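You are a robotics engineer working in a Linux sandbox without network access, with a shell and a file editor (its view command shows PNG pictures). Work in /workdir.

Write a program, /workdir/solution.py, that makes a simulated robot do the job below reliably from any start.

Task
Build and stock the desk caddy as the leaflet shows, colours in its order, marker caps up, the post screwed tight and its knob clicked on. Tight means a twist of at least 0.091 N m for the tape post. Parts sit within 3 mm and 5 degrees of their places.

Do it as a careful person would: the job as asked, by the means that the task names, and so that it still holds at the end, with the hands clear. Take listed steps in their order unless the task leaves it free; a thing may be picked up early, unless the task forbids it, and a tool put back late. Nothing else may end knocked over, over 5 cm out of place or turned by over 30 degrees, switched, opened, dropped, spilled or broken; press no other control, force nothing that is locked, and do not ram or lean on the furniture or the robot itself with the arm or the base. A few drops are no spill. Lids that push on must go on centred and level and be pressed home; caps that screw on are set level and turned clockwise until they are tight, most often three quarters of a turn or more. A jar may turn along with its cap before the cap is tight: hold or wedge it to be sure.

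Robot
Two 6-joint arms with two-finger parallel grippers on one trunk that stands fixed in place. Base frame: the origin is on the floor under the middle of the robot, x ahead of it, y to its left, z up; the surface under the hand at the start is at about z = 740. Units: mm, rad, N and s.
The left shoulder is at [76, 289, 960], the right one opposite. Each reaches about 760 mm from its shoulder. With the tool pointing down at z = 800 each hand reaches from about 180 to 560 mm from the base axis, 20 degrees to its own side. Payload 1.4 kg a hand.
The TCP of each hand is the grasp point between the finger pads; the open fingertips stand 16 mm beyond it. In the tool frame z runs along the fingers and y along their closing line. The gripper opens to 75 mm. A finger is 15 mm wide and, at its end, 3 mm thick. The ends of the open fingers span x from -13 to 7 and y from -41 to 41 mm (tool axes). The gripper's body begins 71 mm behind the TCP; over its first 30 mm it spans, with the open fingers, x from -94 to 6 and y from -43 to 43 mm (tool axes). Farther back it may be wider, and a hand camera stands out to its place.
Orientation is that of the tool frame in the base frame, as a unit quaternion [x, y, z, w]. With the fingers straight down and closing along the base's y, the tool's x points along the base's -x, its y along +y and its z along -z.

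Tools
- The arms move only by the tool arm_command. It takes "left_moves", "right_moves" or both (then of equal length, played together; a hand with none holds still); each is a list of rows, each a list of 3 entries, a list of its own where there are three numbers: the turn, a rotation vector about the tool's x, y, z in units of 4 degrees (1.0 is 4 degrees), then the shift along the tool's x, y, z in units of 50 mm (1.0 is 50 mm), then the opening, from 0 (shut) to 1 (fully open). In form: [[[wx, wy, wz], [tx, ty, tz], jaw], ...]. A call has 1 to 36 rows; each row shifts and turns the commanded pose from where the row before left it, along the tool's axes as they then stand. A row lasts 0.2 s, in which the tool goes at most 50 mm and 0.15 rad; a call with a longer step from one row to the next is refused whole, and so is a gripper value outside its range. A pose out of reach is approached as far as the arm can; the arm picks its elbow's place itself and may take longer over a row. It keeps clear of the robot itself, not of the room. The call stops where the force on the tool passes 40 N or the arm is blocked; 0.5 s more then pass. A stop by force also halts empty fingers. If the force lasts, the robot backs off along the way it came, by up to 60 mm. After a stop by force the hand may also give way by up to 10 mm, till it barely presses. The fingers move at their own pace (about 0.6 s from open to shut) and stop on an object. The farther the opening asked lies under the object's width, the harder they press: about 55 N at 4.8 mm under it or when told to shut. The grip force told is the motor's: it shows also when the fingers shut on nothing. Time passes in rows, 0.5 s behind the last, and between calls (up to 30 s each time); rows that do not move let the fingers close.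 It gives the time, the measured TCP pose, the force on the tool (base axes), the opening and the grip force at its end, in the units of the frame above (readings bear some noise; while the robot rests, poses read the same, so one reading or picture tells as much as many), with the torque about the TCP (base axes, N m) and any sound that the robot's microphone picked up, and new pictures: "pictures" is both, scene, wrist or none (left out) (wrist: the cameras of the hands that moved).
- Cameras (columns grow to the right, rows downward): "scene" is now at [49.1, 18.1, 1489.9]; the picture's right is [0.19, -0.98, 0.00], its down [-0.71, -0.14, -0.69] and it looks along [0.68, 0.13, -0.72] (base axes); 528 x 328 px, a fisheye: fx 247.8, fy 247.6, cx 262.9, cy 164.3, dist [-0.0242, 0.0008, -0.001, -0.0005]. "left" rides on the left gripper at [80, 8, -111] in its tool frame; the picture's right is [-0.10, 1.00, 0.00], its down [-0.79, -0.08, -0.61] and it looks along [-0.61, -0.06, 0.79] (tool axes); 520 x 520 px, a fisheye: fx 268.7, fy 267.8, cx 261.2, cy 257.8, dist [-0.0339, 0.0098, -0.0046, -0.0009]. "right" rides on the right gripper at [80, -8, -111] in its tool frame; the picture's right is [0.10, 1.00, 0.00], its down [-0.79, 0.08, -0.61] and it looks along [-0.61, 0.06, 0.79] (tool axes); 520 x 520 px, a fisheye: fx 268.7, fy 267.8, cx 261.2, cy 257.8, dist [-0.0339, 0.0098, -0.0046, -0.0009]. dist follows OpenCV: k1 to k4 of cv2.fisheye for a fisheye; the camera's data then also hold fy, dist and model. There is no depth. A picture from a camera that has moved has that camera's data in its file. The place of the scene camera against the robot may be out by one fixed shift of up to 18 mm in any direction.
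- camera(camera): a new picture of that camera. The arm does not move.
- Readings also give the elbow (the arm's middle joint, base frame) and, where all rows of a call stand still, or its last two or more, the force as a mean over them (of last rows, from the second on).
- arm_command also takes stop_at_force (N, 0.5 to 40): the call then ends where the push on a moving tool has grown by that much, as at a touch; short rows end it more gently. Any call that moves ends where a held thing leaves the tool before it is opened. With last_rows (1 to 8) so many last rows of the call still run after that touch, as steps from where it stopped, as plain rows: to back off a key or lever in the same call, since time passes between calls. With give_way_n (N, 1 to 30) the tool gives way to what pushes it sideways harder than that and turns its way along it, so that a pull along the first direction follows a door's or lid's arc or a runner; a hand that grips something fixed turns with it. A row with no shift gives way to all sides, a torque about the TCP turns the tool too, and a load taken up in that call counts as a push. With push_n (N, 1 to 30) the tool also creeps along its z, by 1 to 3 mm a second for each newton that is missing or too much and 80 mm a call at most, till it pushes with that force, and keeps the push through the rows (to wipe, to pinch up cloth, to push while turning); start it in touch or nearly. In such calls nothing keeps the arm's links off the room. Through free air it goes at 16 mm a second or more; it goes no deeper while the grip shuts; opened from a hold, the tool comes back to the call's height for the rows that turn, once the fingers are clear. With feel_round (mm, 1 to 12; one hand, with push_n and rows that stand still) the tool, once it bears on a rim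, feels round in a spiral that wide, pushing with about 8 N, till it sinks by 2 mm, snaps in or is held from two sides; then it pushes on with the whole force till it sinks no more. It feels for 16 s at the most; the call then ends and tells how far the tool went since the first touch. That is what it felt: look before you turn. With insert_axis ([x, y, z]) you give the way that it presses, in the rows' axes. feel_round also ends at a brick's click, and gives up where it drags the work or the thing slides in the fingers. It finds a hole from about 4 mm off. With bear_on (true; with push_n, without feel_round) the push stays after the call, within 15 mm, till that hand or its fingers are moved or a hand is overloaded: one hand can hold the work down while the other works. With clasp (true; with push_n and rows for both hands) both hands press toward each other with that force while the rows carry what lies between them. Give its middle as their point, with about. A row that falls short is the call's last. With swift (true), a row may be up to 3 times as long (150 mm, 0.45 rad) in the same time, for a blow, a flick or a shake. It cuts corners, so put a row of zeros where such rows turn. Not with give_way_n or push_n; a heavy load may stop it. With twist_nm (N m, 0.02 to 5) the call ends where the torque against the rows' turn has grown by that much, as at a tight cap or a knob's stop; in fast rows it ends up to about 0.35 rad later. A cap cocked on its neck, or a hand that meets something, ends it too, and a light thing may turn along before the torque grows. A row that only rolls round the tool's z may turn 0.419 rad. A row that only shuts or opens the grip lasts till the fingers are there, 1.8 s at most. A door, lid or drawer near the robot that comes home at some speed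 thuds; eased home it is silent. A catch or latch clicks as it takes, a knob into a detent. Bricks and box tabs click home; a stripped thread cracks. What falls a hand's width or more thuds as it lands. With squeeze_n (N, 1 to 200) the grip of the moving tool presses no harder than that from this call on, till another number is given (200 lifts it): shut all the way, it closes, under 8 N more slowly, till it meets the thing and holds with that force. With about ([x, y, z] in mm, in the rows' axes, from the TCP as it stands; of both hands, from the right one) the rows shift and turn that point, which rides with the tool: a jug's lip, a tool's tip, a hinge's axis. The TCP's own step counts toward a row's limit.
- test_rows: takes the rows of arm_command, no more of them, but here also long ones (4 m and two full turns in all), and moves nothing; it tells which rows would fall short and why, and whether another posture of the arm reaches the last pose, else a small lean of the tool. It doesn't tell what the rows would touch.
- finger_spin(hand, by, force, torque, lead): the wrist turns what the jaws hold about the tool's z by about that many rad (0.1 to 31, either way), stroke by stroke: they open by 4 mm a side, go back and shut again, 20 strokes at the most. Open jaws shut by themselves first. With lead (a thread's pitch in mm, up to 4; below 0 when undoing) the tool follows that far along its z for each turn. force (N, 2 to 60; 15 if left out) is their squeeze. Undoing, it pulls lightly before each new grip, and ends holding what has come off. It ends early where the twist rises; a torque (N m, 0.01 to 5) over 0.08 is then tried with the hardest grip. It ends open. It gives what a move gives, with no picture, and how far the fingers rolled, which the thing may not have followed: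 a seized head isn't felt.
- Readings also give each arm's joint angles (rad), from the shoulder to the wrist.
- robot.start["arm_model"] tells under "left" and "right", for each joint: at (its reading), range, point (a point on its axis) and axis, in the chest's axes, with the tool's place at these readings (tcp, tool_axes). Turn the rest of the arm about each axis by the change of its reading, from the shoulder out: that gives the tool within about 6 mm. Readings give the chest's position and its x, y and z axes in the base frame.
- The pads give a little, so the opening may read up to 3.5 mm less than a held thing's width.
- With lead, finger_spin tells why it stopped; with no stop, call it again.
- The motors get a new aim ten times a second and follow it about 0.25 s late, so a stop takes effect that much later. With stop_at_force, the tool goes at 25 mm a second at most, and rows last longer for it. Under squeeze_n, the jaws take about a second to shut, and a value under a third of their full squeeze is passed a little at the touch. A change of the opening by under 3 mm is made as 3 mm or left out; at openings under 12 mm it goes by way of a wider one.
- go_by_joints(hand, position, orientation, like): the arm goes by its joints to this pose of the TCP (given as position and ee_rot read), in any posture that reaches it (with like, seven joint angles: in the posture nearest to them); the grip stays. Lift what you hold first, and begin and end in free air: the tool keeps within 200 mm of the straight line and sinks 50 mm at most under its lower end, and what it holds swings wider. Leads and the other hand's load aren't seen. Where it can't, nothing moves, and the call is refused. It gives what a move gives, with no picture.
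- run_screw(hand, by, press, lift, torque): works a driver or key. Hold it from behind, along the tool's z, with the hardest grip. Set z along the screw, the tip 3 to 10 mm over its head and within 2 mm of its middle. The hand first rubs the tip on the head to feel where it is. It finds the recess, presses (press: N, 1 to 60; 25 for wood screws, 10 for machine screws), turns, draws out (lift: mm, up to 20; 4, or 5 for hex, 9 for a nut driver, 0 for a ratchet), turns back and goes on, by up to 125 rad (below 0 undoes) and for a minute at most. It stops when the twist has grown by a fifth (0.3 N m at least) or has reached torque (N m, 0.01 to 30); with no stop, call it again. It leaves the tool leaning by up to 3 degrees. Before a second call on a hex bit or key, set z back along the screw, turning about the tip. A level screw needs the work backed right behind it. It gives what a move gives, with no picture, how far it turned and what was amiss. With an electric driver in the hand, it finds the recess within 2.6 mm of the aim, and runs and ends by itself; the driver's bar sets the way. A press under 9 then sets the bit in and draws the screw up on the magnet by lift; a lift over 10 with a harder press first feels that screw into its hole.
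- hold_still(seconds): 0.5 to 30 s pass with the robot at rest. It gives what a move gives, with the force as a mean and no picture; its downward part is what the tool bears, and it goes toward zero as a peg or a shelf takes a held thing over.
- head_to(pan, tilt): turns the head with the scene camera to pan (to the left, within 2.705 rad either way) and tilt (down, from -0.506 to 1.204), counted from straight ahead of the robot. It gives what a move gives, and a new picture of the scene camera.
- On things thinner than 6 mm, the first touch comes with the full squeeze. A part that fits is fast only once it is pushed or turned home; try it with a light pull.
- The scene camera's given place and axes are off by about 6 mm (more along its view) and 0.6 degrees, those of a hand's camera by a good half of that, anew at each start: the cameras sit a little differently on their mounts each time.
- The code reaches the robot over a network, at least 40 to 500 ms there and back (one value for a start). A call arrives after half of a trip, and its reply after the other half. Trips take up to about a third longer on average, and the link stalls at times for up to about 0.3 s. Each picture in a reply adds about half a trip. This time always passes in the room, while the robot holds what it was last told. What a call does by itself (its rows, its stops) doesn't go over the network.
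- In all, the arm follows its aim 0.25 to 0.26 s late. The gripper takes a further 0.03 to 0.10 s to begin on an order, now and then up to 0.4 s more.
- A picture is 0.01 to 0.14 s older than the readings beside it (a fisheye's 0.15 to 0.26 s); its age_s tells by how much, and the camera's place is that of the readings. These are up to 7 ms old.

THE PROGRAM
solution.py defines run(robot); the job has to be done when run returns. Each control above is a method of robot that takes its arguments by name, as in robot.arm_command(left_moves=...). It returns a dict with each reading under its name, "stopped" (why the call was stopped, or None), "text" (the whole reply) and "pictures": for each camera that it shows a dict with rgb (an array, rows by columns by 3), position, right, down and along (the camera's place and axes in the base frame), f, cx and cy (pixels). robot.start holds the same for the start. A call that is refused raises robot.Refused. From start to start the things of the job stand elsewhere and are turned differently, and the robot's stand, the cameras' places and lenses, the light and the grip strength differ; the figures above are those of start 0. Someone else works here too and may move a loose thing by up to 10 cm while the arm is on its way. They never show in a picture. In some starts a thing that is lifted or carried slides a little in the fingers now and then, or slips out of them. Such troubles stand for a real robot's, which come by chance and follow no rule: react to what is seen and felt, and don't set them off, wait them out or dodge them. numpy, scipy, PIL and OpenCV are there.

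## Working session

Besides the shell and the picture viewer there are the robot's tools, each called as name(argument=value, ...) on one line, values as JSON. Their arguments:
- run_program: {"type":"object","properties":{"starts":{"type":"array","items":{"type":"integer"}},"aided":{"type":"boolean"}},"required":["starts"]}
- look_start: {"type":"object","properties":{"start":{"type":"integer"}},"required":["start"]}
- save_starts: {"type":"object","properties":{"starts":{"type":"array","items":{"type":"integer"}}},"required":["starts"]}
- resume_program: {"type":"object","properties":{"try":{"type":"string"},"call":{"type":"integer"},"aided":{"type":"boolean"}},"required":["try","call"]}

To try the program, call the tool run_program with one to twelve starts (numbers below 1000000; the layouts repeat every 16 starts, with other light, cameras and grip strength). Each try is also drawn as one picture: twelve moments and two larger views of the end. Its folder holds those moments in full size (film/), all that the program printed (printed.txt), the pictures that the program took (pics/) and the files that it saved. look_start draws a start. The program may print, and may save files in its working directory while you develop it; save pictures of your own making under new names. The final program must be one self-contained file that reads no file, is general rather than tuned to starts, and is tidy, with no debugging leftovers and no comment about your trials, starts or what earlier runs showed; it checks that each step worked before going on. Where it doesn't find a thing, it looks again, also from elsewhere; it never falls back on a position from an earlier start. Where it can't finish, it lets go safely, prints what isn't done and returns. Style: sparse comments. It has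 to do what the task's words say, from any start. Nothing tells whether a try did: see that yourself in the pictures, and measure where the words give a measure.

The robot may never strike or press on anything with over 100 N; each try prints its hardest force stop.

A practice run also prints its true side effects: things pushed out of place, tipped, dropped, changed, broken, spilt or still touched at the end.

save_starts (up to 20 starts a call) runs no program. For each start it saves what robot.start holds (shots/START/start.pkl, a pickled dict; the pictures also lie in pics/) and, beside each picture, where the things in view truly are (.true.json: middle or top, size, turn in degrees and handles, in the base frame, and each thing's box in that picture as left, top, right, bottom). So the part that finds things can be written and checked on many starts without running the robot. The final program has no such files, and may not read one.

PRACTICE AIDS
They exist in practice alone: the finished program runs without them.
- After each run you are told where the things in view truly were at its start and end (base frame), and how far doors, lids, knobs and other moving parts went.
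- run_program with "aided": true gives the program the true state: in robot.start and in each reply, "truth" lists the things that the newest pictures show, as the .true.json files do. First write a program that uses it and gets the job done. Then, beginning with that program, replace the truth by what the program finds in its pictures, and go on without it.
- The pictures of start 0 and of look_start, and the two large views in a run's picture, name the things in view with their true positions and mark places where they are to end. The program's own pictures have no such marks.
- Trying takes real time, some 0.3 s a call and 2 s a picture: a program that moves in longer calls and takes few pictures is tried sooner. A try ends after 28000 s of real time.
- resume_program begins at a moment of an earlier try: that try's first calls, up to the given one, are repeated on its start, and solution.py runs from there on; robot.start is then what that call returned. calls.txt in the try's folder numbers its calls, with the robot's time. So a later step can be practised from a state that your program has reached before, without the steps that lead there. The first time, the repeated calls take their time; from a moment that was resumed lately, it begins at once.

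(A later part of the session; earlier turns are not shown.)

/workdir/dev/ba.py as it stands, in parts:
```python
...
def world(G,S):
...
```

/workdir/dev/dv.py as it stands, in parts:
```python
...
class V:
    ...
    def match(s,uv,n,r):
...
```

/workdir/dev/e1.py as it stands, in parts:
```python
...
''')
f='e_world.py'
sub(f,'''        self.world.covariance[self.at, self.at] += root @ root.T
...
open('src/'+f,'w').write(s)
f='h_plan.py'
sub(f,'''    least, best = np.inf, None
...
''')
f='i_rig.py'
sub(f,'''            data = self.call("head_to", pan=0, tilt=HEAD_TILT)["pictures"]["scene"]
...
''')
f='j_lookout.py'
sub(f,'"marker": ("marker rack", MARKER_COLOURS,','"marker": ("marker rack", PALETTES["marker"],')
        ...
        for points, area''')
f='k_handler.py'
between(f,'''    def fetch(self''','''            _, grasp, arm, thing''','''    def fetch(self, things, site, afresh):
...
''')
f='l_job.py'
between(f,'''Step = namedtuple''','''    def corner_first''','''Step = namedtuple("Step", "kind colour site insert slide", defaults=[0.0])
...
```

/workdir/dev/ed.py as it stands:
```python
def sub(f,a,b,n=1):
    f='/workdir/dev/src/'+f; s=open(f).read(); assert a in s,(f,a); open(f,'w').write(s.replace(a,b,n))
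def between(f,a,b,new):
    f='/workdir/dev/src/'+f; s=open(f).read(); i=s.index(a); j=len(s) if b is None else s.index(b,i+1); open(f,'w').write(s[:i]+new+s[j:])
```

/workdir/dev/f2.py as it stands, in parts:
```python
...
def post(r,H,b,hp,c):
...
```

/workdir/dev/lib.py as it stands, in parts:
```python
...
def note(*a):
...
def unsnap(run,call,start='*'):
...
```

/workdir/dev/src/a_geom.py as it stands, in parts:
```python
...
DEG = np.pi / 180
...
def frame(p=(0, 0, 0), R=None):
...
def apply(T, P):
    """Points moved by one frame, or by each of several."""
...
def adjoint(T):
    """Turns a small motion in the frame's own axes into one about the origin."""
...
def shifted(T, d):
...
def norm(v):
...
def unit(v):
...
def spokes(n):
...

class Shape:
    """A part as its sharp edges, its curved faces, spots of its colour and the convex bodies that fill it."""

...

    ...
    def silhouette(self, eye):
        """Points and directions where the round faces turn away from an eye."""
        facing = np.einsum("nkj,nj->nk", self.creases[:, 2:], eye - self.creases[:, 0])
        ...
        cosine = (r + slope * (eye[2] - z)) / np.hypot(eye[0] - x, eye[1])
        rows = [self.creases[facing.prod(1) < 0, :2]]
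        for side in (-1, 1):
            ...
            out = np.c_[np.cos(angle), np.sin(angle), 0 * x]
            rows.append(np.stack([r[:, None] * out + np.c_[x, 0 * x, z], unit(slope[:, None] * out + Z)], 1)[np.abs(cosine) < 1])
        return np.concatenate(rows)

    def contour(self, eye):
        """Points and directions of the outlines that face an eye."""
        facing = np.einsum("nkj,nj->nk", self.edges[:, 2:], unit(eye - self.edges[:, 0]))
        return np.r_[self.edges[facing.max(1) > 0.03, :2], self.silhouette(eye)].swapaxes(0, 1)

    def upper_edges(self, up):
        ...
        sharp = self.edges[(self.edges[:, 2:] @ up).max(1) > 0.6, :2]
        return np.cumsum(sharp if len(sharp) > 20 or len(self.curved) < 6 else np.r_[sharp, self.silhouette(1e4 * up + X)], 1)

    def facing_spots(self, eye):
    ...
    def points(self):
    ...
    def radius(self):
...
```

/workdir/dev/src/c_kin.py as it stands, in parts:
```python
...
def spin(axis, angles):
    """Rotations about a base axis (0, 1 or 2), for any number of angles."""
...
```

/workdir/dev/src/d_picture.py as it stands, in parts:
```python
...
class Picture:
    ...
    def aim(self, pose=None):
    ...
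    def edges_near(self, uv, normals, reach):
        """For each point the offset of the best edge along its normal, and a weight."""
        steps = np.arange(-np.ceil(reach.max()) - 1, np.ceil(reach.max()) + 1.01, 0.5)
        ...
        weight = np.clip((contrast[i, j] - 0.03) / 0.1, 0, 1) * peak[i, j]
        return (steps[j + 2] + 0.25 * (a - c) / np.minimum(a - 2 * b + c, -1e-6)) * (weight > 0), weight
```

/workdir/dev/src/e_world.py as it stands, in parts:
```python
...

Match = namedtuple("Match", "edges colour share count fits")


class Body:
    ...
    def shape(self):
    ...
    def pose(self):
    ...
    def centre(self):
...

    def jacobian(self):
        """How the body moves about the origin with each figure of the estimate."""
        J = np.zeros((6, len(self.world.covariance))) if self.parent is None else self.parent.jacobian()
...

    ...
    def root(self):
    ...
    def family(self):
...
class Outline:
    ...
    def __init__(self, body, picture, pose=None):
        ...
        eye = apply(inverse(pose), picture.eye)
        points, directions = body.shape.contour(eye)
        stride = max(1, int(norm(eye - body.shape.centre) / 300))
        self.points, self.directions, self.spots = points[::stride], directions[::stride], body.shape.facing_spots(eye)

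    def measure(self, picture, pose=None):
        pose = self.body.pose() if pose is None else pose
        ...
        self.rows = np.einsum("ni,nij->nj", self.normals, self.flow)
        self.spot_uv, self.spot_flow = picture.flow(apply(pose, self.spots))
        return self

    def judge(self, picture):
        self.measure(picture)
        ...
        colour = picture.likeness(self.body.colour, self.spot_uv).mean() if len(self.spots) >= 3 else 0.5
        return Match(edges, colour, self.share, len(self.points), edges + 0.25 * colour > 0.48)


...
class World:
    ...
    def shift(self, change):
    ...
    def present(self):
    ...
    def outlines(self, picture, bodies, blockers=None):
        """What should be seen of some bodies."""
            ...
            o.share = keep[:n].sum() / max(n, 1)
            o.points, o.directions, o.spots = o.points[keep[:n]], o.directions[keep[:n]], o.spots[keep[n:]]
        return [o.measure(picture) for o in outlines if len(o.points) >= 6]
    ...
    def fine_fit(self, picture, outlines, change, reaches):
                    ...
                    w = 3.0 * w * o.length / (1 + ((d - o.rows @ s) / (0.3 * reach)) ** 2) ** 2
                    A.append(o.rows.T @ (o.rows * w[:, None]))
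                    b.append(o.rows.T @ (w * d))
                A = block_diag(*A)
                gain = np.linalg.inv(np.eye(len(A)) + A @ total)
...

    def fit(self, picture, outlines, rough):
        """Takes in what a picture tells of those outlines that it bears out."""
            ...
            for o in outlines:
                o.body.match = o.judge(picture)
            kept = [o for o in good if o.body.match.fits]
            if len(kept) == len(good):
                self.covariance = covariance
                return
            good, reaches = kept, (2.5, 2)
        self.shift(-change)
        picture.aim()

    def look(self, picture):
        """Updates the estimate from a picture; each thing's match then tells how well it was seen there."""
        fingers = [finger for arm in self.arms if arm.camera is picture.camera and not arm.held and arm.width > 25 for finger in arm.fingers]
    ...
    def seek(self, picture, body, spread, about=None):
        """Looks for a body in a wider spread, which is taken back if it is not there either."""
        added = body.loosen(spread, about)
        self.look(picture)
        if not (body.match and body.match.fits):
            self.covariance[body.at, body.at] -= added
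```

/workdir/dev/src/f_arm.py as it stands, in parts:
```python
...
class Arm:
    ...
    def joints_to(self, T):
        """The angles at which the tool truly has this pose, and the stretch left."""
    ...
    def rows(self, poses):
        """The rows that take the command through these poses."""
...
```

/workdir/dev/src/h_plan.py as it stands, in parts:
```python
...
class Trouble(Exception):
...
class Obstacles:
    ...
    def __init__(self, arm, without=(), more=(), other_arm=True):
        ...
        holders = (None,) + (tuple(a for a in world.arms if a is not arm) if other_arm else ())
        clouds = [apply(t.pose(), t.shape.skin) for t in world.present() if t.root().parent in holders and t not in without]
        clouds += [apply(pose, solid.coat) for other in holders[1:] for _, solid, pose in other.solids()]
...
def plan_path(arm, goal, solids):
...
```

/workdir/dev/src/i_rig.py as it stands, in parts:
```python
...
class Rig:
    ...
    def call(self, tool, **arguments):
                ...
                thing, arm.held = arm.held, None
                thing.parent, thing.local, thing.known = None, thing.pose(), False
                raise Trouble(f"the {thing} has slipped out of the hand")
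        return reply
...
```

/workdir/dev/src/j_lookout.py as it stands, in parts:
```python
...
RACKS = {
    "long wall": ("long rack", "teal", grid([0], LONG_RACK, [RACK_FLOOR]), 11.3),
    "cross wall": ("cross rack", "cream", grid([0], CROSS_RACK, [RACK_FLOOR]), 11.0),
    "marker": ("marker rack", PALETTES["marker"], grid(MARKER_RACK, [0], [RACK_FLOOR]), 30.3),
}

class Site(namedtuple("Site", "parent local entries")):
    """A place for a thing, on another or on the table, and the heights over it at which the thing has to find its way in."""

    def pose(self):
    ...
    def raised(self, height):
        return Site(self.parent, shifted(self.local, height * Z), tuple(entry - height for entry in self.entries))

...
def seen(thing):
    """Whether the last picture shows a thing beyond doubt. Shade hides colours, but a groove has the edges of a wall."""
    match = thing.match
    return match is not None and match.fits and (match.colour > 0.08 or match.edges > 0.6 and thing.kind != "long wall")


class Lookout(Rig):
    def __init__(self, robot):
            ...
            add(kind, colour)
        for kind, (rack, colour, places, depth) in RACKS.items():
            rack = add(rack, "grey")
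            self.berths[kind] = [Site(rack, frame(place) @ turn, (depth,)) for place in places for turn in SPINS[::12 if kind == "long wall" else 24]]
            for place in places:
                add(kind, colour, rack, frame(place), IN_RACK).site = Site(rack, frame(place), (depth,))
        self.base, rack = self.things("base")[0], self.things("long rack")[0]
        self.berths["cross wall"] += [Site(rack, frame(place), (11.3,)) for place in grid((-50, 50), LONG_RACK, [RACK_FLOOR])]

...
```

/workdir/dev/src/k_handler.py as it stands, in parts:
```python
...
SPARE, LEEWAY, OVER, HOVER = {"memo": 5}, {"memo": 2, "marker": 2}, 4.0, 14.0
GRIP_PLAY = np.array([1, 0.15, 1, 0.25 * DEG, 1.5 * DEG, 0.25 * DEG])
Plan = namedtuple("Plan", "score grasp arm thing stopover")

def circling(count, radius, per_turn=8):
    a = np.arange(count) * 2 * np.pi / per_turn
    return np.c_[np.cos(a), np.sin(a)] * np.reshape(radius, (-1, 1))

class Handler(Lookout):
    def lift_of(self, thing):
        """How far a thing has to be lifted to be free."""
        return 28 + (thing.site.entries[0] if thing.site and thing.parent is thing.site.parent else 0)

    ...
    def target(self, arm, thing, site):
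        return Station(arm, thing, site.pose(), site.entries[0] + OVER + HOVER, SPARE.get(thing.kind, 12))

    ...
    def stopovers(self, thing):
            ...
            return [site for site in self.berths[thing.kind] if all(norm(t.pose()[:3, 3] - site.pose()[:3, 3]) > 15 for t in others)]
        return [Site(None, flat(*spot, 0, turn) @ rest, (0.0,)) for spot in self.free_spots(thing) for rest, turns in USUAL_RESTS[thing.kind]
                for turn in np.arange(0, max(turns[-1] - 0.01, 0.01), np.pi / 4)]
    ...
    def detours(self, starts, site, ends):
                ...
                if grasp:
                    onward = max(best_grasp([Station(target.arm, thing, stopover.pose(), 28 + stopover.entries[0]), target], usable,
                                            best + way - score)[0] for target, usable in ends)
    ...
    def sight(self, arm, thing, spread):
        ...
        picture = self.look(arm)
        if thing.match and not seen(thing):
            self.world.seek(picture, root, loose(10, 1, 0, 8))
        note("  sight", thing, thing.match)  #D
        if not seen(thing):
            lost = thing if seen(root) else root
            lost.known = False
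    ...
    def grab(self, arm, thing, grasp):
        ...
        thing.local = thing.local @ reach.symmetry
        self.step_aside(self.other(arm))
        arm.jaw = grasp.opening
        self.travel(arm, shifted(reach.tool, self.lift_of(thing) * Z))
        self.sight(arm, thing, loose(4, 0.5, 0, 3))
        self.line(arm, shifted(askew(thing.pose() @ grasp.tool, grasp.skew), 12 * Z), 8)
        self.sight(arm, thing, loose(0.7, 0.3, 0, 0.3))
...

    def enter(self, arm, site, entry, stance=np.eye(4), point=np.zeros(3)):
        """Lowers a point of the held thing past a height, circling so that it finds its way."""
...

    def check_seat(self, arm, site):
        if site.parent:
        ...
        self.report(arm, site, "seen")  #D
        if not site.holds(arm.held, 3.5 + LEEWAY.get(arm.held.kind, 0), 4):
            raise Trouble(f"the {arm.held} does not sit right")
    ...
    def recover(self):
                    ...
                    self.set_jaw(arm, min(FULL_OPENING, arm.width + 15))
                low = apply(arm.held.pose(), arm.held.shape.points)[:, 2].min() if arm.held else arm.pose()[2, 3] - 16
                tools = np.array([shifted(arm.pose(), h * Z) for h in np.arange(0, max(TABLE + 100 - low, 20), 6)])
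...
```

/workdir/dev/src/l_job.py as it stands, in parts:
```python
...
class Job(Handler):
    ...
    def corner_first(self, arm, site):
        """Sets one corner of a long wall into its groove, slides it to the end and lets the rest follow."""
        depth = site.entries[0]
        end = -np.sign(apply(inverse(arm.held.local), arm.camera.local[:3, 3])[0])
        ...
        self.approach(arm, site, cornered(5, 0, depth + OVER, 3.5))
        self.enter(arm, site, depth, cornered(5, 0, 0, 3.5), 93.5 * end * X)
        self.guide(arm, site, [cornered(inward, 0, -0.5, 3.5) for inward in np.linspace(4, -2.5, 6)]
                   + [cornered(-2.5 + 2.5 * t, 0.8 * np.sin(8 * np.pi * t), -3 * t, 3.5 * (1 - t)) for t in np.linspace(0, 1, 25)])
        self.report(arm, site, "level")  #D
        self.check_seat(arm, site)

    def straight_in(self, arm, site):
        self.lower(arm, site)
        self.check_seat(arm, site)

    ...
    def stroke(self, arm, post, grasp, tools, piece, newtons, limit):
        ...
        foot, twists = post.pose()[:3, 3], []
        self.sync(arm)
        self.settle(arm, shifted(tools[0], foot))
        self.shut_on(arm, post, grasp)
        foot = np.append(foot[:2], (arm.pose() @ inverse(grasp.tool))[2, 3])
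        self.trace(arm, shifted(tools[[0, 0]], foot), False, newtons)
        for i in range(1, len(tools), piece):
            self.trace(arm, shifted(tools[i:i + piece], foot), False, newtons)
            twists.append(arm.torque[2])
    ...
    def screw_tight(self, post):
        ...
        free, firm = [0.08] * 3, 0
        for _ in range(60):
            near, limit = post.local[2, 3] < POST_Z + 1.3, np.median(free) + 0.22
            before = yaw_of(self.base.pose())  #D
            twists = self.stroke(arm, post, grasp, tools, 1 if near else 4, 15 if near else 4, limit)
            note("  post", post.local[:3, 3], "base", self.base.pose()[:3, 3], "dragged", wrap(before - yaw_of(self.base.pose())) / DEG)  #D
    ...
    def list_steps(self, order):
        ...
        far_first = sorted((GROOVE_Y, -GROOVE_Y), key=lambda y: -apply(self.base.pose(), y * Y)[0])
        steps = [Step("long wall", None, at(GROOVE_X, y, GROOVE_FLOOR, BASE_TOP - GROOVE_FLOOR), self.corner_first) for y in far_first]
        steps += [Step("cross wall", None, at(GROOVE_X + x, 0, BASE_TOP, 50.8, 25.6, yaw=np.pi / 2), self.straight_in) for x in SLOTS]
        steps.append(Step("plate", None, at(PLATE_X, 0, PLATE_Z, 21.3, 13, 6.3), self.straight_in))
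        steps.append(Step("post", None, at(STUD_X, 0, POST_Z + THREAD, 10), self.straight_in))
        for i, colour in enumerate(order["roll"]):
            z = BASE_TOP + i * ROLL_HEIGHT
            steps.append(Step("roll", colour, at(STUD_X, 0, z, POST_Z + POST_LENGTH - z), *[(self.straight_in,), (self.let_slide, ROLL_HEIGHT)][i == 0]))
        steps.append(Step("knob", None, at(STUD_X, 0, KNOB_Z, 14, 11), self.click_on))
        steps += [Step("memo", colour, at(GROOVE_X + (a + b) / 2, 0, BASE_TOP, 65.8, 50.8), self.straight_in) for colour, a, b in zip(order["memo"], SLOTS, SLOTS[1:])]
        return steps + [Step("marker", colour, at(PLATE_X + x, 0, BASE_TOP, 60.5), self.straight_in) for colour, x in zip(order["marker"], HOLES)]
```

```bash
cd /workdir/dev; python - <<'E'
from ed import *
sub('a_geom.py','''        """Points and directions where the round faces turn away from an eye."""''','''        """Points where the round faces turn away from an eye, each with the directions along and out of the outline."""''')
sub('a_geom.py','''        rows = [self.creases[facing.prod(1) < 0, :2]]''','''        rows = [SUMMED @ self.creases[facing.prod(1) < 0]]''')
sub('a_geom.py','''unit(slope[:, None] * out + Z)], 1)[np.abs(cosine) < 1])''','''unit(slope[:, None] * out + Z), out], 1)[np.abs(cosine) < 1])''')
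sub('a_geom.py','''        """Points and directions of the outlines that face an eye."""''','''        """The same for all outlines that face an eye."""''')
sub('a_geom.py','''np.r_[self.edges[facing.max(1) > 0.03, :2], self.silhouette(eye)].swapaxes(0, 1)''','''np.r_[SUMMED @ self.edges[facing.max(1) > 0.03], self.silhouette(eye)]''')
sub('a_geom.py','''np.r_[sharp, self.silhouette(1e4 * up + X)]''','''np.r_[sharp, self.silhouette(1e4 * up + X)[:, :2]]''')
sub('a_geom.py','''class Shape:
''','''SUMMED = np.array([(1, 0, 0, 0), (0, 1, 0, 0), (0, 0, 1, 1)])


class Shape:
''')
sub('e_world.py','''        points, directions = body.shape.contour(eye)
        stride = max(1, int(norm(eye - body.shape.centre) / 300))
        self.points, self.directions, self.spots = points[::stride], directions[::stride], body.shape.facing_spots(eye)
''','''        stride = max(1, int(norm(eye - body.shape.centre) / 300))
        self.points, self.directions, self.outward = body.shape.contour(eye)[::stride].swapaxes(0, 1)
        self.spots = body.shape.facing_spots(eye)
''')
sub('e_world.py','''        self.spot_uv, self.spot_flow''','''        self.swell = (unit(self.rows[:, :3]) * unit(self.outward @ pose[:3, :3].T)).sum(1)
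        self.spot_uv, self.spot_flow''')
sub('e_world.py','''            o.points, o.directions, o.spots = o.points[keep[:n]], o.directions[keep[:n]], o.spots[keep[n:]]''','''            o.points, o.directions, o.outward, o.spots = o.points[keep[:n]], o.directions[keep[:n]], o.outward[keep[:n]], o.spots[keep[n:]]''')
E
grep -n "contour\|\.directions" src/*.py | cut -c1-140
cat > b1.py <<'E'
from lib import *
import collections
res=collections.defaultdict(list)
for s in (4,5,9,10,13):
    fs=sorted(glob.glob(f'/workdir/runs/035_start{s}/ov/*.pkl'))[::3]
    for f in fs:
        w,pic=unsnap(35,int(f[-8:-4]),s)
        if pic.camera.parent is None: continue
        w.look(pic)
        for o in w.outlines(pic,[t for t in w.present() if t.match and t.match.fits and norm(t.centre()-pic.eye)<260]):
            d,wt=pic.edges_near(o.uv,o.normals,np.full(len(o.uv),2.0))
            g=lambda k: cv2.remap(pic.smooth,*(o.uv+(d+k)[:,None]*o.normals).astype(np.float32).T[:,:,None],cv2.INTER_LINEAR)[:,0].mean(1)
            a,b=g(1.5),g(-1.5); br=(b-a)/(a+b+20)
            wt=wt*o.length/(1+(d/0.8)**2)
            held=o.body.parent in w.arms
            A=np.c_[o.rows@adjoint(frame(o.body.centre())),o.swell,br]
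            P=np.diag(1/np.r_[[0.5]*3,[0.01]*3,2,4]**2)/3
            x=np.linalg.solve(A.T@(A*wt[:,None])+P,A.T@(wt*d))
            res[(o.body.kind,held)].append((s,*x[6:],np.sqrt(np.average((d-A@x)**2,weights=wt+1e-9))))
for k,v in sorted(res.items()):
    v=np.array(v); print(k,len(v),'swell %.2f+-%.2f bright %.2f+-%.2f rms %.2f'%(v[:,1].mean(),v[:,1].std(),v[:,2].mean(),v[:,2].std(),v[:,3].mean()),'by start',[round(v[v[:,0]==s,1].mean(),2) for s in np.unique(v[:,0])].__repr__().replace('np.float64',''))
E
time python b1.py
```

```text
src/a_geom.py:243:    def contour(self, eye):
src/e_world.py:68:        self.points, self.directions, self.outward = body.shape.contour(eye)[::stride].swapaxes(0, 1)
src/e_world.py:75:        along = picture.project(W + 0.5 * self.directions @ pose[:3, :3].T) - self.uv
src/e_world.py:184:            o.points, o.directions, o.outward, o.spots = o.points[keep[:n]], o.directions[keep[:n]], o.outward[keep[:n]],
('base', False) 114 swell -0.21+-0.29 bright 0.30+-0.94 rms 0.25 by start [(0.14), (-0.24), (-0.18), (-0.29), (-0.18)]
('cross rack', False) 30 swell -0.14+-0.18 bright -0.12+-0.49 rms 0.28 by start [(-0.19), (-0.13), (-0.09), (-0.07), (-0.2)]
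('cross wall', False) 312 swell -0.09+-0.40 bright 0.50+-0.85 rms 0.27 by start [(-0.01), (-0.25), (-0.05), (-0.02), (-0.07)]
('cross wall', True) 34 swell -0.23+-0.26 bright 0.64+-0.45 rms 0.38 by start [(-0.12), (-0.29), (-0.4), (-0.25), (-0.25)]
('knob', False) 30 swell -0.12+-0.21 bright -0.29+-0.82 rms 0.35 by start [(-0.19), (-0.17), (-0.07), (-0.11)]
('knob', True) 4 swell -0.02+-0.04 bright -0.17+-0.20 rms 0.33 by start [(0.04), (-0.01), (-0.07), (-0.02)]
('leaflet', False) 49 swell 0.02+-0.48 bright 0.36+-0.80 rms 0.11 by start [(0.5), (0.22), (0.11), (-0.22), (0.12)]
('long rack', False) 71 swell -0.08+-0.44 bright 0.08+-0.60 rms 0.21 by start [(-0.2), (-0.38), (-0.2), (0.23), (-0.1)]
('long wall', False) 212 swell -0.00+-0.22 bright 0.26+-0.83 rms 0.34 by start [(0.05), (0.04), (0.02), (-0.06), (-0.02)]
('long wall', True) 16 swell -0.07+-0.07 bright 0.62+-0.35 rms 0.41 by start [(-0.14), (-0.07), (-0.07), (-0.08), (-0.0)]
('marker', False) 133 swell 0.04+-0.22 bright -0.17+-0.85 rms 0.34 by start [(0.07), (-0.09), (0.06), (0.07)]
('marker', True) 20 swell 0.01+-0.15 bright 0.19+-0.38 rms 0.38 by start [(-0.05), (-0.01), (-0.0), (0.11)]
('marker rack', False) 51 swell 0.07+-0.44 bright 0.27+-0.84 rms 0.27 by start [(0.4), (-0.15), (-0.07), (0.07)]
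('memo', False) 82 swell -0.04+-0.21 bright 0.55+-0.69 rms 0.27 by start [(-0.01), (-0.06), (-0.02), (-0.04), (-0.06)]
('memo', True) 10 swell -0.02+-0.25 bright 0.62+-0.50 rms 0.28 by start [(-0.17), (0.0), (0.13), (-0.18)]
('plate', False) 82 swell 0.02+-0.35 bright 0.61+-0.77 rms 0.26 by start [(0.66), (-0.01), (-0.03), (0.02), (-0.14)]
('plate', True) 10 swell 0.14+-0.13 bright 0.71+-0.09 rms 0.33 by start [(0.11), (0.06), (0.15), (0.18)]
('post', False) 39 swell 0.08+-0.20 bright 0.46+-0.68 rms 0.39 by start [(0.13), (0.18), (-0.06), (0.1)]
('post', True) 8 swell 0.17+-0.29 bright 0.82+-1.06 rms 0.34 by start [(0.09), (0.63), (0.19), (-0.02)]
('roll', False) 153 swell -0.10+-0.25 bright 0.18+-1.07 rms 0.32 by start [(-0.2), (-0.05), (-0.06), (-0.12)]
('roll', True) 20 swell -0.28+-0.17 bright 0.40+-0.37 rms 0.34 by start [(-0.28), (-0.23), (-0.33), (-0.29)]
real	0m42.246s
user	1m21.503s
sys	0m1.277s
```

```bash
cd /workdir/dev; python - <<'E'
from ed import *
sub('d_picture.py','''        return (steps[j + 2] + 0.25 * (a - c) / np.minimum(a - 2 * b + c, -1e-6)) * (weight > 0), weight''','''        before, after = (across[i, np.clip(j + 2 + k, 0, len(steps) - 1)].mean(-1) for k in (-3, 3))
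        bloom = 0.6 * (before - after) / (before + after + 20)
        return (steps[j + 2] + 0.25 * (a - c) / np.minimum(a - 2 * b + c, -1e-6) - bloom) * (weight > 0), weight''')
sub('d_picture.py','''"""For each point the offset of the best edge along its normal, and a weight."""''','''"""For each point the offset of the best edge along its normal, less the bloom of its bright side, and a weight."""''')
sub('e_world.py','''                    A.append(o.rows.T @ (o.rows * w[:, None]))
                    b.append(o.rows.T @ (w * d))
''','''                    weighted = o.rows.T * w - np.outer(o.rows.T @ (w * o.swell), w * o.swell) / (w @ o.swell ** 2 + SWELL ** -2)
                    A.append(weighted @ o.rows)
                    b.append(weighted @ d)
''')
sub('e_world.py','''Match = namedtuple("Match", "edges colour share count fits")
''','''Match = namedtuple("Match", "edges colour share count fits")
SWELL = 0.25  # by how many pixels a whole outline may look too fat or too thin
''')
E
python b1.py | cut -c1-75 | grep True; sed -n 1,144p src/g_search.py
```

```text
('cross wall', True) 34 swell -0.21+-0.32 bright 0.22+-0.59 rms 0.38 by sta
('knob', True) 4 swell -0.09+-0.13 bright -0.58+-0.34 rms 0.33 by start [(0
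('long wall', True) 16 swell -0.08+-0.08 bright 0.23+-0.39 rms 0.42 by star
('marker', True) 20 swell 0.04+-0.15 bright -0.16+-0.40 rms 0.38 by start [
('memo', True) 10 swell -0.04+-0.22 bright 0.26+-0.48 rms 0.28 by start [(-
('plate', True) 10 swell 0.13+-0.15 bright 0.22+-0.11 rms 0.31 by start [(0
('post', True) 8 swell 0.18+-0.26 bright 0.42+-1.08 rms 0.34 by start [(0.1
('roll', True) 20 swell -0.38+-0.24 bright 0.18+-0.33 rms 0.32 by start [(-
# ---------------------------------------------------------------- finding things

WORK_AREA = ((130, -640), (800, 640))


class Search:
    """Finds things and tells them apart in a set of pictures of an unchanged room."""

    def __init__(self, world, pictures):
        self.world, self.pictures, self.rng = world, pictures, world.rng
        for picture in pictures:
            outlines = world.outlines(picture, world.present())
            if outlines:
                root = adjoint(frame(picture.eye)) * loose(4, 4, 0.5, 0.5)
                picture.aim(inverse(motion(climb(picture, outlines, root @ root.T, self.rng)[0])) @ picture.pose)

    @staticmethod
    def unclaimed(picture, blockers):
        """The pixels that no known thing covers."""
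        mask = np.zeros(picture.rgb.shape[:2], np.uint8)
        for _, solid, pose, _ in blockers:
            P = apply(pose, solid.points)
            if ((P - picture.eye) @ picture.pose[:3, 2]).min() > 0:
                cv2.fillConvexPoly(mask, cv2.convexHull(picture.project(P).round().astype(np.int32)), 1)
        return cv2.dilate(mask, np.ones((3, 3))) == 0

    def guesses(self, thing, picture, rest, turns, area):
        """The most promising poses of a resting thing with all that it carries, by its colours and upper edges."""
        free = self.unclaimed(picture, self.world.blockers(picture, thing.family()))
        parts = [(body, rest @ inverse(thing.pose()) @ body.pose()) for body in thing.family()]
        spots = [(body.colour, apply(T, s[:, 0]), s[:, 1] @ T[:3, :3].T) for body, T in parts
                 for s in [self.rng.permutation(body.shape.spots)[:24 // len(parts) + 3]]]
        edges = self.rng.permutation(np.concatenate([apply(T, body.shape.upper_edges(T[2, :3])) for body, T in parts]))[:48]
        hue = colour_chances(tuple(c for body, _ in parts for c in np.atleast_1d(body.colour).tolist()))[picture.palette] * free
        places = grid(*(np.arange(a, b, thing.shape.step) for a, b in zip(*area)), [0])
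        uv = picture.project(places + apply(rest, thing.shape.centre)[2] * Z)
        places = places[picture.covers(uv) & (cv2.dilate(cv2.blur(hue, (5, 5)), np.ones((21, 21)))[picture.index(uv)] > 0.15)]
        scores = np.zeros((len(turns), len(places)))
        for score, R in zip(scores, spin(2, turns)):
            seen, total = 0, 0
            for colour, points, normals in spots:
                P = places[:, None] + points @ R.T
                facing = ((picture.eye - P) * (normals @ R.T)).sum(-1) > 0.25 * norm(picture.eye - P)
                uv = picture.project(P)
                use = facing & picture.covers(uv) & free[picture.index(uv)]
                score += (picture.likeness(colour, uv) * use).sum(1)
                seen, total = seen + use.sum(1), total + facing.sum(1)
            score /= 0.7 * seen + 0.3 * total + 1
            score[score < 0.2] = 0
            uv, on = (picture.project(places[score > 0, None] + edges[:, i] @ R.T) for i in (0, 1))
            use = picture.covers(uv) & free[picture.index(uv)]
            ridge = (picture.ridge_at(uv, (on - uv)[..., ::-1] * (-1, 1)) * use).sum(1) / (0.6 * use.sum(1) + 0.4 * len(edges))
            score[score > 0] = (score[score > 0] + 0.3) * (ridge + 0.04)
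        enough = max(0.05, 0.3 * scores.max(initial=0))
        for _ in range(8):
            if scores.max(initial=0) > enough:
                i, j = np.unravel_index(scores.argmax(), scores.shape)
                scores[np.ix_(np.abs(wrap(turns - turns[i])) < 0.4, norm(places - places[j]) < 20)] = 0
                yield flat(*places[j], turns[i]) @ rest

    def merit(self, thing, pose, picture, spreads):
        """How well a thing explains a picture near a pose, the share of it that shows, and the best pose there."""
        family, before, value, share = thing.family(), (thing.parent, thing.local), 0.0, 0.0
        thing.parent, thing.local = None, pose
        for spread in spreads:
            outlines = self.world.outlines(picture, family)
            if outlines:
                root = adjoint(frame(thing.centre())) * spread
                move, edges, colour = climb(picture, outlines, root @ root.T, self.rng)
                centre = thing.centre() + move[:3] + np.cross(move[3:], thing.centre())
                thing.local = turned(shifted(thing.local, centre - thing.centre()), move[3:], centre)
                value, share = edges * (0.4 + 0.6 * colour), min(1.0, max(o.share for o in outlines) / 0.8)
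        pose, (thing.parent, thing.local) = thing.local, before
        return value, share, pose

    def support(self, thing, pose):
        """How well all pictures bear out a pose."""
        values, shares, _ = zip(*(self.merit(thing, pose, picture, [loose(1.5, 0.5, 0, 1.5)]) for picture in self.pictures))
        return np.average(values, weights=np.square(shares) + 1e-9) * np.sqrt(max(shares))

    def overlaps(self, thing, pose):
        P = apply(pose, thing.shape.centre + 0.7 * (thing.shape.skin - thing.shape.centre))
        return any(solid.distance(apply(inverse(other.pose()), P)).min() < -1 for other in self.world.present()
                   if other not in thing.family() for solid in other.shape.solids)

    def find(self, things, rests, area=WORK_AREA, poses=(), enough=0.15):
        """Looks for things of one kind that rest on the table within an area, given by two corners, or have one of some poses."""
        thing, found, rated = things[0], [], []
        for body in things:
            body.known = False
        thing.known = True
        for picture, (rest, turns) in product(self.pictures, rests):
            for guess in self.guesses(thing, picture, rest, turns, area):
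                spread = loose(thing.shape.step, 0, 0, 7 * (len(turns) > 1))
                value, share, pose = self.merit(thing, guess, picture, [spread, 0.4 * spread])
                found.append((value * np.sqrt(share), pose))
        for value, pose in sorted(found, key=lambda f: -f[0]):
            P = apply(pose, thing.shape.points)
            same = any(norm(apply(T, thing.shape.points) - P).max() < 6 for _, T in rated)
            if value > 0.6 * enough and len(rated) < 4 + 3 * len(things) and not same and not self.overlaps(thing, pose):
                rated.append((self.support(thing, pose), pose))
        rated += [(self.support(thing, pose), pose) for pose in poses if not self.overlaps(thing, pose)]
        thing.known, self.last = False, []
        for value, pose in sorted(rated, key=lambda f: -f[0]):
            missing = [body for body in things if not body.known]
            if missing and not self.overlaps(missing[0], pose): self.last.append(value)
            if missing and value > enough and not self.overlaps(missing[0], pose):
                missing[0].put(None, pose, loose(8, 0.15, 0.1, 5))

    def choose(self, thing, locals_):
        """Gives a thing that one of several poses on its parent which the pictures bear out best."""
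        parent = np.eye(4) if thing.parent is None else thing.parent.pose()
        values = [self.support(thing, parent @ local) for local in locals_]
        self.last = values
        thing.local = locals_[int(np.argmax(values))]

    def name_colours(self, things, colours):
        """Shares out colours among things of one kind."""
        votes = np.full((len(things), len(colours)), 0.5)
        for picture in self.pictures:
            for o in self.world.outlines(picture, things):
                votes[things.index(o.body)] += [picture.likeness(colour, o.spot_uv).sum() for colour in colours]
        self.last = votes
        odds = np.log(votes / votes.sum(1, keepdims=True))
        for thing, i in zip(things, max(permutations(range(len(colours)), len(things)), key=lambda p: odds[range(len(p)), p].sum())):
            thing.colour = colours[i]

    def read_order(self, leaflet, panels, colours):
        """The order in which the leaflet shows some colours, and how clear that is."""
        looks = np.array([(*COLOURS[colour][1], 0.4 * np.mean(COLOURS[colour][2])) for colour in colours])
        orders = np.array(list(permutations(range(len(colours)))))
        shifts, votes = grid(range(-4, 5), range(-4, 5), [0]), np.zeros(len(orders))
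        for picture, places in product(self.pictures, panels):
            P = apply(leaflet.pose() @ LEAFLET_PLANE, np.c_[places, np.zeros(len(places))] + shifts[:, None])
            rim = P[[0, -1]].reshape(-1, 3)
            sharp = norm(np.diff(picture.project(P[0]), axis=0)).min() > 5
            if sharp and self.world.visible(picture, rim, np.zeros(len(rim)), self.world.blockers(picture, [leaflet])).all():
                r, g, b = np.moveaxis(np.log(picture.colour_at(picture.project(P)) + 8), -1, 0)
                found = np.stack([r - g, b - g, 0.4 * g], -1)
                scores = np.einsum("spk,opk->so", found - found.mean(1, keepdims=True), (looks - looks.mean(0))[orders])
                on_ink = np.argsort(np.minimum(r, np.minimum(g, b)).mean(1) - norm(found[..., :2] - found[..., :2].mean(1, keepdims=True)).mean(1))[:12]
                votes += scores[on_ink].mean(0)
        second, first = np.argsort(votes)[-2:]
        return [colours[i] for i in orders[first]], votes[first] - votes[second]
```

```bash
cd /workdir/dev; cat > slides.py <<'E'
import sys,re,glob,numpy as np
for f in sorted(sum((glob.glob(f'/workdir/runs/{int(r):03d}_*/log.txt') for r in sys.argv[1:]),[])):
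    last=None; kind=''; out=[]
    for l in open(f):
        m=re.match(r'\[(\d+)\] plan (.*) (left|right)',l)
        if m: kind=m[2]
        v=re.findall(r'\(([-\d. ]+)\)',l)
        if '  held' in l: last=np.array(v[-1].split(),float); g=last; d=g
        elif 'approach' in l and last is not None:
            g=np.array(v[-1].split(),float); d=g-last; last=g
        else:
            if 'entry' in l or 'TROUBLE' in l: last=None
            continue
        if np.linalg.norm(d[:3])>3.3 or np.linalg.norm(d[3:])>2.5: out.append(f'{l.split()[0]} {kind} {l.split()[1]} {d.round(1)}')
    print(f.split('/')[3],*out,sep='\n   ')
E
python slides.py 34 35
```

```text
034_start1
034_start3
035_start10
   [568] purple roll approach [-0.5 -0.1  1.6  0.   2.6 -0.1]
   [781] yellow memo held [-4.5 -0.   2.6  0.2 -0.8 -0. ]
035_start11
   [121] cross wall approach [ 1.9  0.1 -0.4 -0.1  2.5  0.5]
035_start13
   [560] black roll approach [ 1.5 -0.1 -3.  -0.1 -1.9  0. ]
035_start4
035_start5
   [247] post approach [ 1.8 -0.1 -0.2  0.1  3.   0.1]
   [561] yellow memo held [ 3.2  0.2  2.5 -1.4  1.  -0.1]
   [646] blue marker held [ 2.8 -0.2  2.9  0.1 -0.5 -0.1]
035_start7
035_start8
035_start9
   [681] pink memo held [-2.5  0.  -2.2 -0.1 -0.2  0.1]
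   [735] blue marker held [-3.5 -0.  -0.5  0.1 -0.  -0.1]
```

```bash
cd /workdir/dev; python - <<'E'
from ed import *
sub('d_picture.py','bloom = 0.6 *','bloom = 0.8 *')
# strict wide search
sub('e_world.py','''    def judge(self, picture):''','''    def judge(self, picture, least):''')
sub('e_world.py','''edges + 0.25 * colour > 0.48)''','''edges + 0.25 * colour > least)''')
sub('e_world.py','''    def fit(self, picture, outlines, rough):''','''    def fit(self, picture, outlines, rough, least=0.48):''')
sub('e_world.py','''o.judge(picture)''','''o.judge(picture, least)''')
sub('e_world.py','''                self.covariance = covariance
                return
''','''                self.covariance = covariance
                return True
''')
sub('e_world.py','''        self.shift(-change)
        picture.aim()

''','''        self.shift(-change)
        picture.aim()
        return False

''')
sub('e_world.py','''        self.look(picture)
        if not (body.match and body.match.fits):
''','''        outlines = self.outlines(picture, [part for part in body.family() if part.known])
        if not (outlines and self.fit(picture, outlines, True, 0.68)):
''')
sub('j_lookout.py','''    match = thing.match
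    return match is not None and match.fits and (match.colour > 0.08 or match.edges > 0.6 and thing.kind != "long wall")
''','''    match = thing.match
    if (match is None or match.share < 0.2) and any(seen(part) and part.match.count > 40 for part in thing.family()[1:]):
        return True
    return match is not None and match.fits and (match.colour > 0.08 or match.edges > 0.6 and thing.kind != "long wall")
''')
sub('k_handler.py','''        if thing.match and not seen(thing):
            self.world.seek(picture, root''','''        if not seen(thing):
            self.world.seek(picture, root''')
sub('k_handler.py','''            if not seen(thing):
                self.world.seek(picture, thing, scale''','''            if thing.match and not thing.match.fits:
                self.world.seek(picture, thing, scale''')
# other arm always out of the way, lost things stay obstacles
sub('i_rig.py','''        self.sync(arm)
        goal, other = arm.joints_to(tool)[0], self.other(arm)
        path = plan_path(arm, goal, self.bodies(arm))
        if path is None and not self.is_aside(other):
            self.step_aside(other)
            path = plan_path(arm, goal, self.bodies(arm))
''','''        self.step_aside(self.other(arm))
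        self.sync(arm)
        goal = arm.joints_to(tool)[0]
        path = plan_path(arm, goal, self.bodies(arm))
''')
sub('k_handler.py','''        self.step_aside(self.other(arm))
        arm.jaw = grasp.opening
''','''        arm.jaw = grasp.opening
''')
sub('l_job.py','''        self.step_aside(self.other(arm))
        arm.jaw = grasp.opening
''','''        arm.jaw = grasp.opening
''')
sub('h_plan.py','''for t in world.present() if t.root().parent in holders and t not in without]''','''for t in world.things if t.root().parent in holders and t not in without]''')
sub('i_rig.py','''                thing.parent, thing.local, thing.known = None, thing.pose(), False
''','''                thing.parent, thing.local, thing.known = None, shifted(thing.pose(), (TABLE - thing.lowest()) * Z), False
''')
sub('e_world.py','''    def jacobian(self):
        """How the body moves''','''    def lowest(self):
        return apply(self.pose(), self.shape.points)[:, 2].min()

    def jacobian(self):
        """How the body moves''')
sub('k_handler.py','''apply(arm.held.pose(), arm.held.shape.points)[:, 2].min() if arm.held''','''arm.held.lowest() if arm.held''')
# entering
between('k_handler.py','''    def enter(self''','''    def check_seat(''','''    def enter(self, arm, site, entry, way, stance=np.eye(4), point=np.zeros(3)):
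        """Lowers a point of the held thing past a height, circling so that it finds its way; each try sets in at another spot."""
        def height():
            return (apply(site.offset(arm.held), point) - apply(stance, point))[2]
        swing, top = np.sin(np.linspace(0.3, np.pi, 17)), min(height(), entry + 2)
        for k in range(14):
            if height() < entry - min(4, entry / 2):
                return
            offsets = WAYS[way] * (0.9 * np.sqrt(k) * spokes(1, 2.4 * k) + circling(17, min(1.3 + 0.2 * k, 2.6) * swing))
            tilts = -WAYS[way][[1, 0, 2]] * circling(17, ROCKING.get(arm.held.kind, 0) * (k > 0) * swing)
            poses = shifted(np.array([turned(stance, tilt) for tilt in tilts]), offsets + np.outer(np.linspace(top, entry - 8, 17), Z))
            self.guide(arm, site, np.r_[poses[[0, 0] * (k > 0)], poses])
            note("  entry", entry, apply(site.offset(arm.held), point) - apply(stance, point), arm.force)  #D
            top = max(height(), entry) + 2.5
        raise Trouble(f"the {arm.held} does not go in")

    def lower(self, arm, site, press=3.5):
        """Takes the held thing to a site and lowers it in."""
        self.approach(arm, site, frame((site.top + OVER) * Z))
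        for entry, way in site.entries:
            if site.offset(arm.held)[2, 3] > entry + 7:
                self.descend(arm, site, entry + 2)
            self.enter(arm, site, entry, way)
        self.descend(arm, site, -press)
        self.report(arm, site, "down")  #D

''')
sub('k_handler.py','''    a = np.arange(count) * 2 * np.pi / per_turn
    return np.c_[np.cos(a), np.sin(a)] * np.reshape(radius, (-1, 1))''','''    return np.resize(spokes(per_turn), (count, 3)) * radius[:, None]''')
sub('k_handler.py','''def circling(count, radius, per_turn=8):
    return np.resize(spokes(per_turn), (count, 3)) * radius[:, None]''','''def circling(radii):
    return np.resize(spokes(8), (len(radii), 3)) * radii[:, None]''')
sub('k_handler.py','circling(17, min(','circling(min(')
sub('k_handler.py','circling(17, ROCKING','circling(ROCKING')
sub('k_handler.py','spokes(1, 2.4 * k)','spin(2, 2.4 * k) @ X')
sub('k_handler.py','''GRIP_PLAY =''','''WAYS, ROCKING = {"x": np.array([1, 0.35, 0]), "y": np.array([0.35, 1, 0]), "xy": np.array([1, 1, 0])}, {"plate": 4 * DEG}
GRIP_PLAY =''')
sub('k_handler.py','''    def check_seat(self, arm, site):''','''    def check_seat(self, arm, site, mm):''')
sub('k_handler.py','''3.5 + LEEWAY.get(arm.held.kind, 0), 4):''','''mm, 5):''')
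sub('k_handler.py','''(thing.site.entries[0] if thing.site''','''(thing.site.top if thing.site''')
sub('k_handler.py','''site.entries[0] + OVER + HOVER''','''site.top + OVER + HOVER''')
sub('k_handler.py','''28 + stopover.entries[0]''','''28 + stopover.top''')
sub('k_handler.py','''@ rest, (0.0,)) for spot''','''@ rest) for spot''')
sub('j_lookout.py','''class Site(namedtuple("Site", "parent local entries")):
    """A place for a thing, on another or on the table, and the heights over it at which the thing has to find its way in."""
''','''class Site(namedtuple("Site", "parent local entries", defaults=[()])):
    """A place for a thing, on another or on the table. Its entries are the heights over it at which the thing
    has to find its way in, each with the directions in which the fit is close."""

    @property
    def top(self):
        return self.entries[0][0] if self.entries else 0.0
''')
sub('j_lookout.py','tuple(entry - height for entry in self.entries))','[(entry - height, way) for entry, way in self.entries])')
sub('j_lookout.py','LONG_RACK, [RACK_FLOOR]), 11.3),','LONG_RACK, [RACK_FLOOR]), (11.3, "y")),')
sub('j_lookout.py','[RACK_FLOOR]), 11.0),','[RACK_FLOOR]), (11.0, "xy")),')
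sub('j_lookout.py','[RACK_FLOOR]), 30.3),','[RACK_FLOOR]), (30.3, "xy")),')
sub('j_lookout.py','(rack, colour, places, depth)','(rack, colour, places, entry)')
sub('j_lookout.py','@ turn, (depth,))','@ turn, [entry])')
sub('j_lookout.py','frame(place), (depth,))','frame(place), [entry])')
sub('j_lookout.py','frame(place), (11.3,))','frame(place), [(11.3, "y")])')
sub('l_job.py','depth = site.entries[0]','depth = site.top')
sub('l_job.py','self.enter(arm, site, depth, cornered','self.enter(arm, site, depth, "y", cornered')
sub('l_job.py','''"level")  #D
        self.check_seat(arm, site)''','''"level")  #D
        self.check_seat(arm, site, 3.5)''')
sub('l_job.py','''        self.lower(arm, site)
        self.check_seat(arm, site)''','''        self.lower(arm, site)
        self.check_seat(arm, site, 7)''')
sub('l_job.py','GROOVE_FLOOR, BASE_TOP - GROOVE_FLOOR)','GROOVE_FLOOR, (BASE_TOP - GROOVE_FLOOR, "y"))')
sub('l_job.py','BASE_TOP, 50.8, 25.6, yaw','BASE_TOP, (50.8, "x"), (25.6, "y"), yaw')
sub('l_job.py','PLATE_Z, 21.3, 13, 6.3)','PLATE_Z, (21.3, "x"), (6.3, "y"))')
sub('l_job.py','POST_Z + THREAD, 10)','POST_Z + THREAD, (10, "xy"))')
sub('l_job.py','z, POST_Z + POST_LENGTH - z)','z, (POST_Z + POST_LENGTH - z, "xy"))')
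sub('l_job.py','KNOB_Z, 14, 11)','KNOB_Z, (14, "xy"))')
sub('l_job.py','BASE_TOP, 65.8, 50.8)','BASE_TOP, (65.8, "x"), (50.8, "y"))')
sub('l_job.py','BASE_TOP, 60.5)','BASE_TOP, (60.5, "xy"))')
# screwing
sub('l_job.py','''            near, limit = post.local[2, 3] < POST_Z + 1.3, np.median(free) + 0.22
''','''            limit = np.median(free) + 0.22
''')
sub('l_job.py','''tools, 1 if near else 4, 15 if near else 4, limit)''','''tools, *((1, 15) if count > 3 else (3, 4)), limit)''')
sub('l_job.py','''        for _ in range(60):''','''        for count in range(60):''')
E
grep -n "entries" src/*.py dry.py | cut -c1-160; sed -n 1,126p src/a_geom.py | grep -n -A6 -E "def (turned|shifted|spokes|spin|frame)"; for s in 5 9 10 13; do grep -c twists ../runs/035_start$s/log.txt; done; grep -h -A6 "plan knob" ../runs/035_start{5,9}/log.txt | head -0; grep -h -B7 "snap" ../runs/035_start{5,9}/log.txt | cut -c1-120
```

```text
src/j_lookout.py:14:class Site(namedtuple("Site", "parent local entries", defaults=[()])):
src/j_lookout.py:15:    """A place for a thing, on another or on the table. Its entries are the heights over it at which the thing
src/j_lookout.py:20:        return self.entries[0][0] if self.entries else 0.0
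src/j_lookout.py:36:        return Site(self.parent, shifted(self.local, height * Z), [(entry - height, way) for entry, way in self.entries])
src/k_handler.py:204:        for entry, way in site.entries:
src/l_job.py:166:        def at(x, y, z, *entries, yaw=0.0):
src/l_job.py:167:            return Site(self.base, flat(x, y, z, yaw), entries)
26:def frame(p=(0, 0, 0), R=None):
27-    T = np.eye(4)
28-    T[:3, 3] = p
29-    if R is not None:
30-        T[:3, :3] = R
31-    return T
32-
--
65:def shifted(T, d):
66-    out = np.array(T)
67-    out[..., :3, 3] += d
68-    return out
69-
70-
71:def turned(T, w, about):
72-    R = rot(w, 1.0)
73-    return frame(about + R @ (T[:3, 3] - about), R @ T[:3, :3])
74-
75-
76-def blend(A, B, t):
77-    w = rotvec(A[:3, :3].T @ B[:3, :3])
--
114:def spokes(n):
115-    a = np.arange(n) * 2 * np.pi / n
116-    return np.c_[np.cos(a), np.sin(a), 0 * a]
117-
118-
119-def rod(a, b, radius):
120-    """Points round the two ends of a cylinder."""
12
12
12
12
[537]   ready (0.2 -1.4 -0.6 -0.2 -0.1 0.2)
[538]   entry 14.00 (-0.7 1.4 10.3) (-3.9 -1.2 1.5)
[539]   entry 11.00 (0.5 1.1 8.5) (-6.9 -1.9 1.3)
[540]   down (0.4 0.1 4.5 0.2 -0.0 0.0) force (-0.4 -0.8 1.4)
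[541]   press 6 (1.0 -0.5 0.8 -0.1 -0.2 0.2) force (1.5 -0.4 4.7)
[542]   press 10 (1.2 -0.5 0.2 -0.1 -0.3 -0.2) force (5.8 1.4 9.3)
[543]   press 14 (1.7 -0.9 -0.5 -0.2 -0.3 -0.2) force (-0.4 -0.9 10.3)
[544] ODD {'heard': 'snap'}
--
[629]   ready (-1.1 0.1 3.0 -0.0 0.1 0.1)
[631]   entry 14.00 (-1.1 2.3 9.0) (-4.3 -2.0 0.3)
[632]   entry 11.00 (-1.2 1.9 6.6) (-5.8 -5.0 -0.5)
[633]   down (-0.9 1.9 4.2 0.6 0.4 -0.1) force (-0.5 -1.5 1.0)
[634]   press 6 (-1.1 1.9 -0.2 0.5 0.3 -0.0) force (1.4 1.3 6.7)
[635]   press 10 (-1.4 1.5 -1.1 0.5 0.4 -0.0) force (-0.8 0.3 6.2)
[636]   press 14 (-1.3 1.2 -2.1 0.4 0.3 -0.1) force (-2.5 -1.4 11.5)
[637] ODD {'heard': 'snap'}
```

```bash
cd /workdir/dev; python - <<'E'
from ed import *
sub('k_handler.py','turned(stance, tilt) for','turned(stance, tilt, point) for')
sub('l_job.py','if count > 3 else','if count * len(tools) > 120 else')
E
cat dry.py | cut -c1-170; timeout 500 python dry.py 4 13 | tail -8 | cut -c1-250
```

```text
from lib import *
import lib,traceback
lib.record=lambda *a:None
class Mock:
    class Refused(Exception): pass
    def __init__(s,start):
        s.start=start; s.T={n:read_pose(start,n) for n in('left','right')}; s.w={'left':75.,'right':75.}; s.grip=10; s.rows=0; s.calls=0; s.hits=[]
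    def reply(s):
        r={'stopped':None,'heard':'snap'}; s.calls+=1
        for n in s.T:
            r[n+'_position']=s.T[n][:3,3]; r[n+'_ee_rot']=Rotation.from_matrix(s.T[n][:3,:3]).as_quat(); r[n+'_gripper_width']=s.w[n]
            r[n+'_force']=r[n+'_wrist_torque']=(0,0,0.6); r[n+'_grip_force']=0
        return r
    def go_by_joints(s,hand,position,orientation):
        s.T[hand]=frame(position,Rotation.from_quat(orientation).as_matrix()); return s.reply()
    def arm_command(s,**k):
        for n in s.T:
            for w,t,j in k.get(n+'_moves',[]):
                s.T[n]=s.T[n]@frame(np.array(t)*50,rot(np.array(w)*4*DEG,1.0)); s.w[n]=j*75 if j else s.grip; s.rows+=1
        return s.reply()
class Dry(Job):
    def look(s,arm=None): pass
    def sight(s,*a,**k): pass
    def check_seat(s,*a): pass
    def watch_load(s,*a): pass
    def shut_on(s,arm,thing,grasp): s.robot.grip=grasp.width-1; super().shut_on(arm,thing,grasp)
    def follow(s,arm,qs,free=True,newtons=0):
        e=ease(arm,arm.true_pose(np.array(qs)))[0].min()
        if e<-0.16: note('UNREACH',e,traceback.extract_stack()[-3].name); s.warn.append('U%.2f'%e)
        return super().follow(arm,qs,free,0)
def load(n,jitter=None):
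    start=survey_log(16+n)[-1][2]; job=Dry(Mock(start)); job.warn=[]; w=job.world
    for a in job.arms:
        a.band=np.zeros(6); a.learn=lambda:None; a.errors[PLAY]=0
    L=pickle.load(open(f'../tmp/lay{n}.pkl','rb')); todo=list(w.things)
    for k,c,kn,p,l in L:
        t=next(t for t in todo if t.kind==k); todo.remove(t); t.colour=c if k in('roll','memo','marker') else t.colour; t.local=l; t.known=kn
    return job
ORDER=dict(roll=("purple","orange","black","white"),memo=("yellow","pink"),marker=("red","blue","green"))
lib.checkpoint=lambda *a:None
def run(n,verbose=False,shake=None):
    job=load(n); out=[]; t0=time.time(); LOG['f']=sys.stdout if verbose else None
    if shake: shake(job)
    plan=job.plan
    def logged(*a,**k):
        p=plan(*a,**k); out.append('%s%s%.1f/%d%s'%(p.thing.kind[:2],p.arm.name[0].upper(),p.score,np.degrees(np.arccos(-p.grasp.tool[2,2])),'*'*bool(p.stopover))); retur
    job.plan=logged
    for arm in job.arms: job.step_aside(arm)
    job.steps=job.list_steps(ORDER)
    for i,step in enumerate(job.steps):
        try:
            job.take_step(i)
        except Trouble as e:
            out.append('!!%s!!'%str(e).replace('no hand can bring the','NO').replace("can't be had the right way",'LOOP')); t=next(t for t in job.things(step.kind,step.co
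            for a in job.arms:
                a.held=None; a.command=job.robot.T[a.name]=tool_pose(a.side,*ASIDE); a.read(job.robot.reply())
            t.put(job.base,step.site.local,np.zeros(6)); job.placed[i]=t
    try: job.check_caddy(); job.stand_clear()
    except Trouble as e: out.append('!!end %s'%e)
    print(n,'%.0fs'%(time.time()-t0),*[o for i,o in enumerate(out) if ('a' in sys.argv or o[0] in '!a' or '*' in o or float(o[3:].split('/')[0])<1.05) and '-3' not in o],
if __name__=='__main__':
    os.chdir('/workdir/dev')
    for n in sys.argv[1:]:
        if n.isdigit(): run(int(n),'v' in sys.argv)
4 24s poR2.6/80* roR0.5/45
13 18s poR3.0/50*
```

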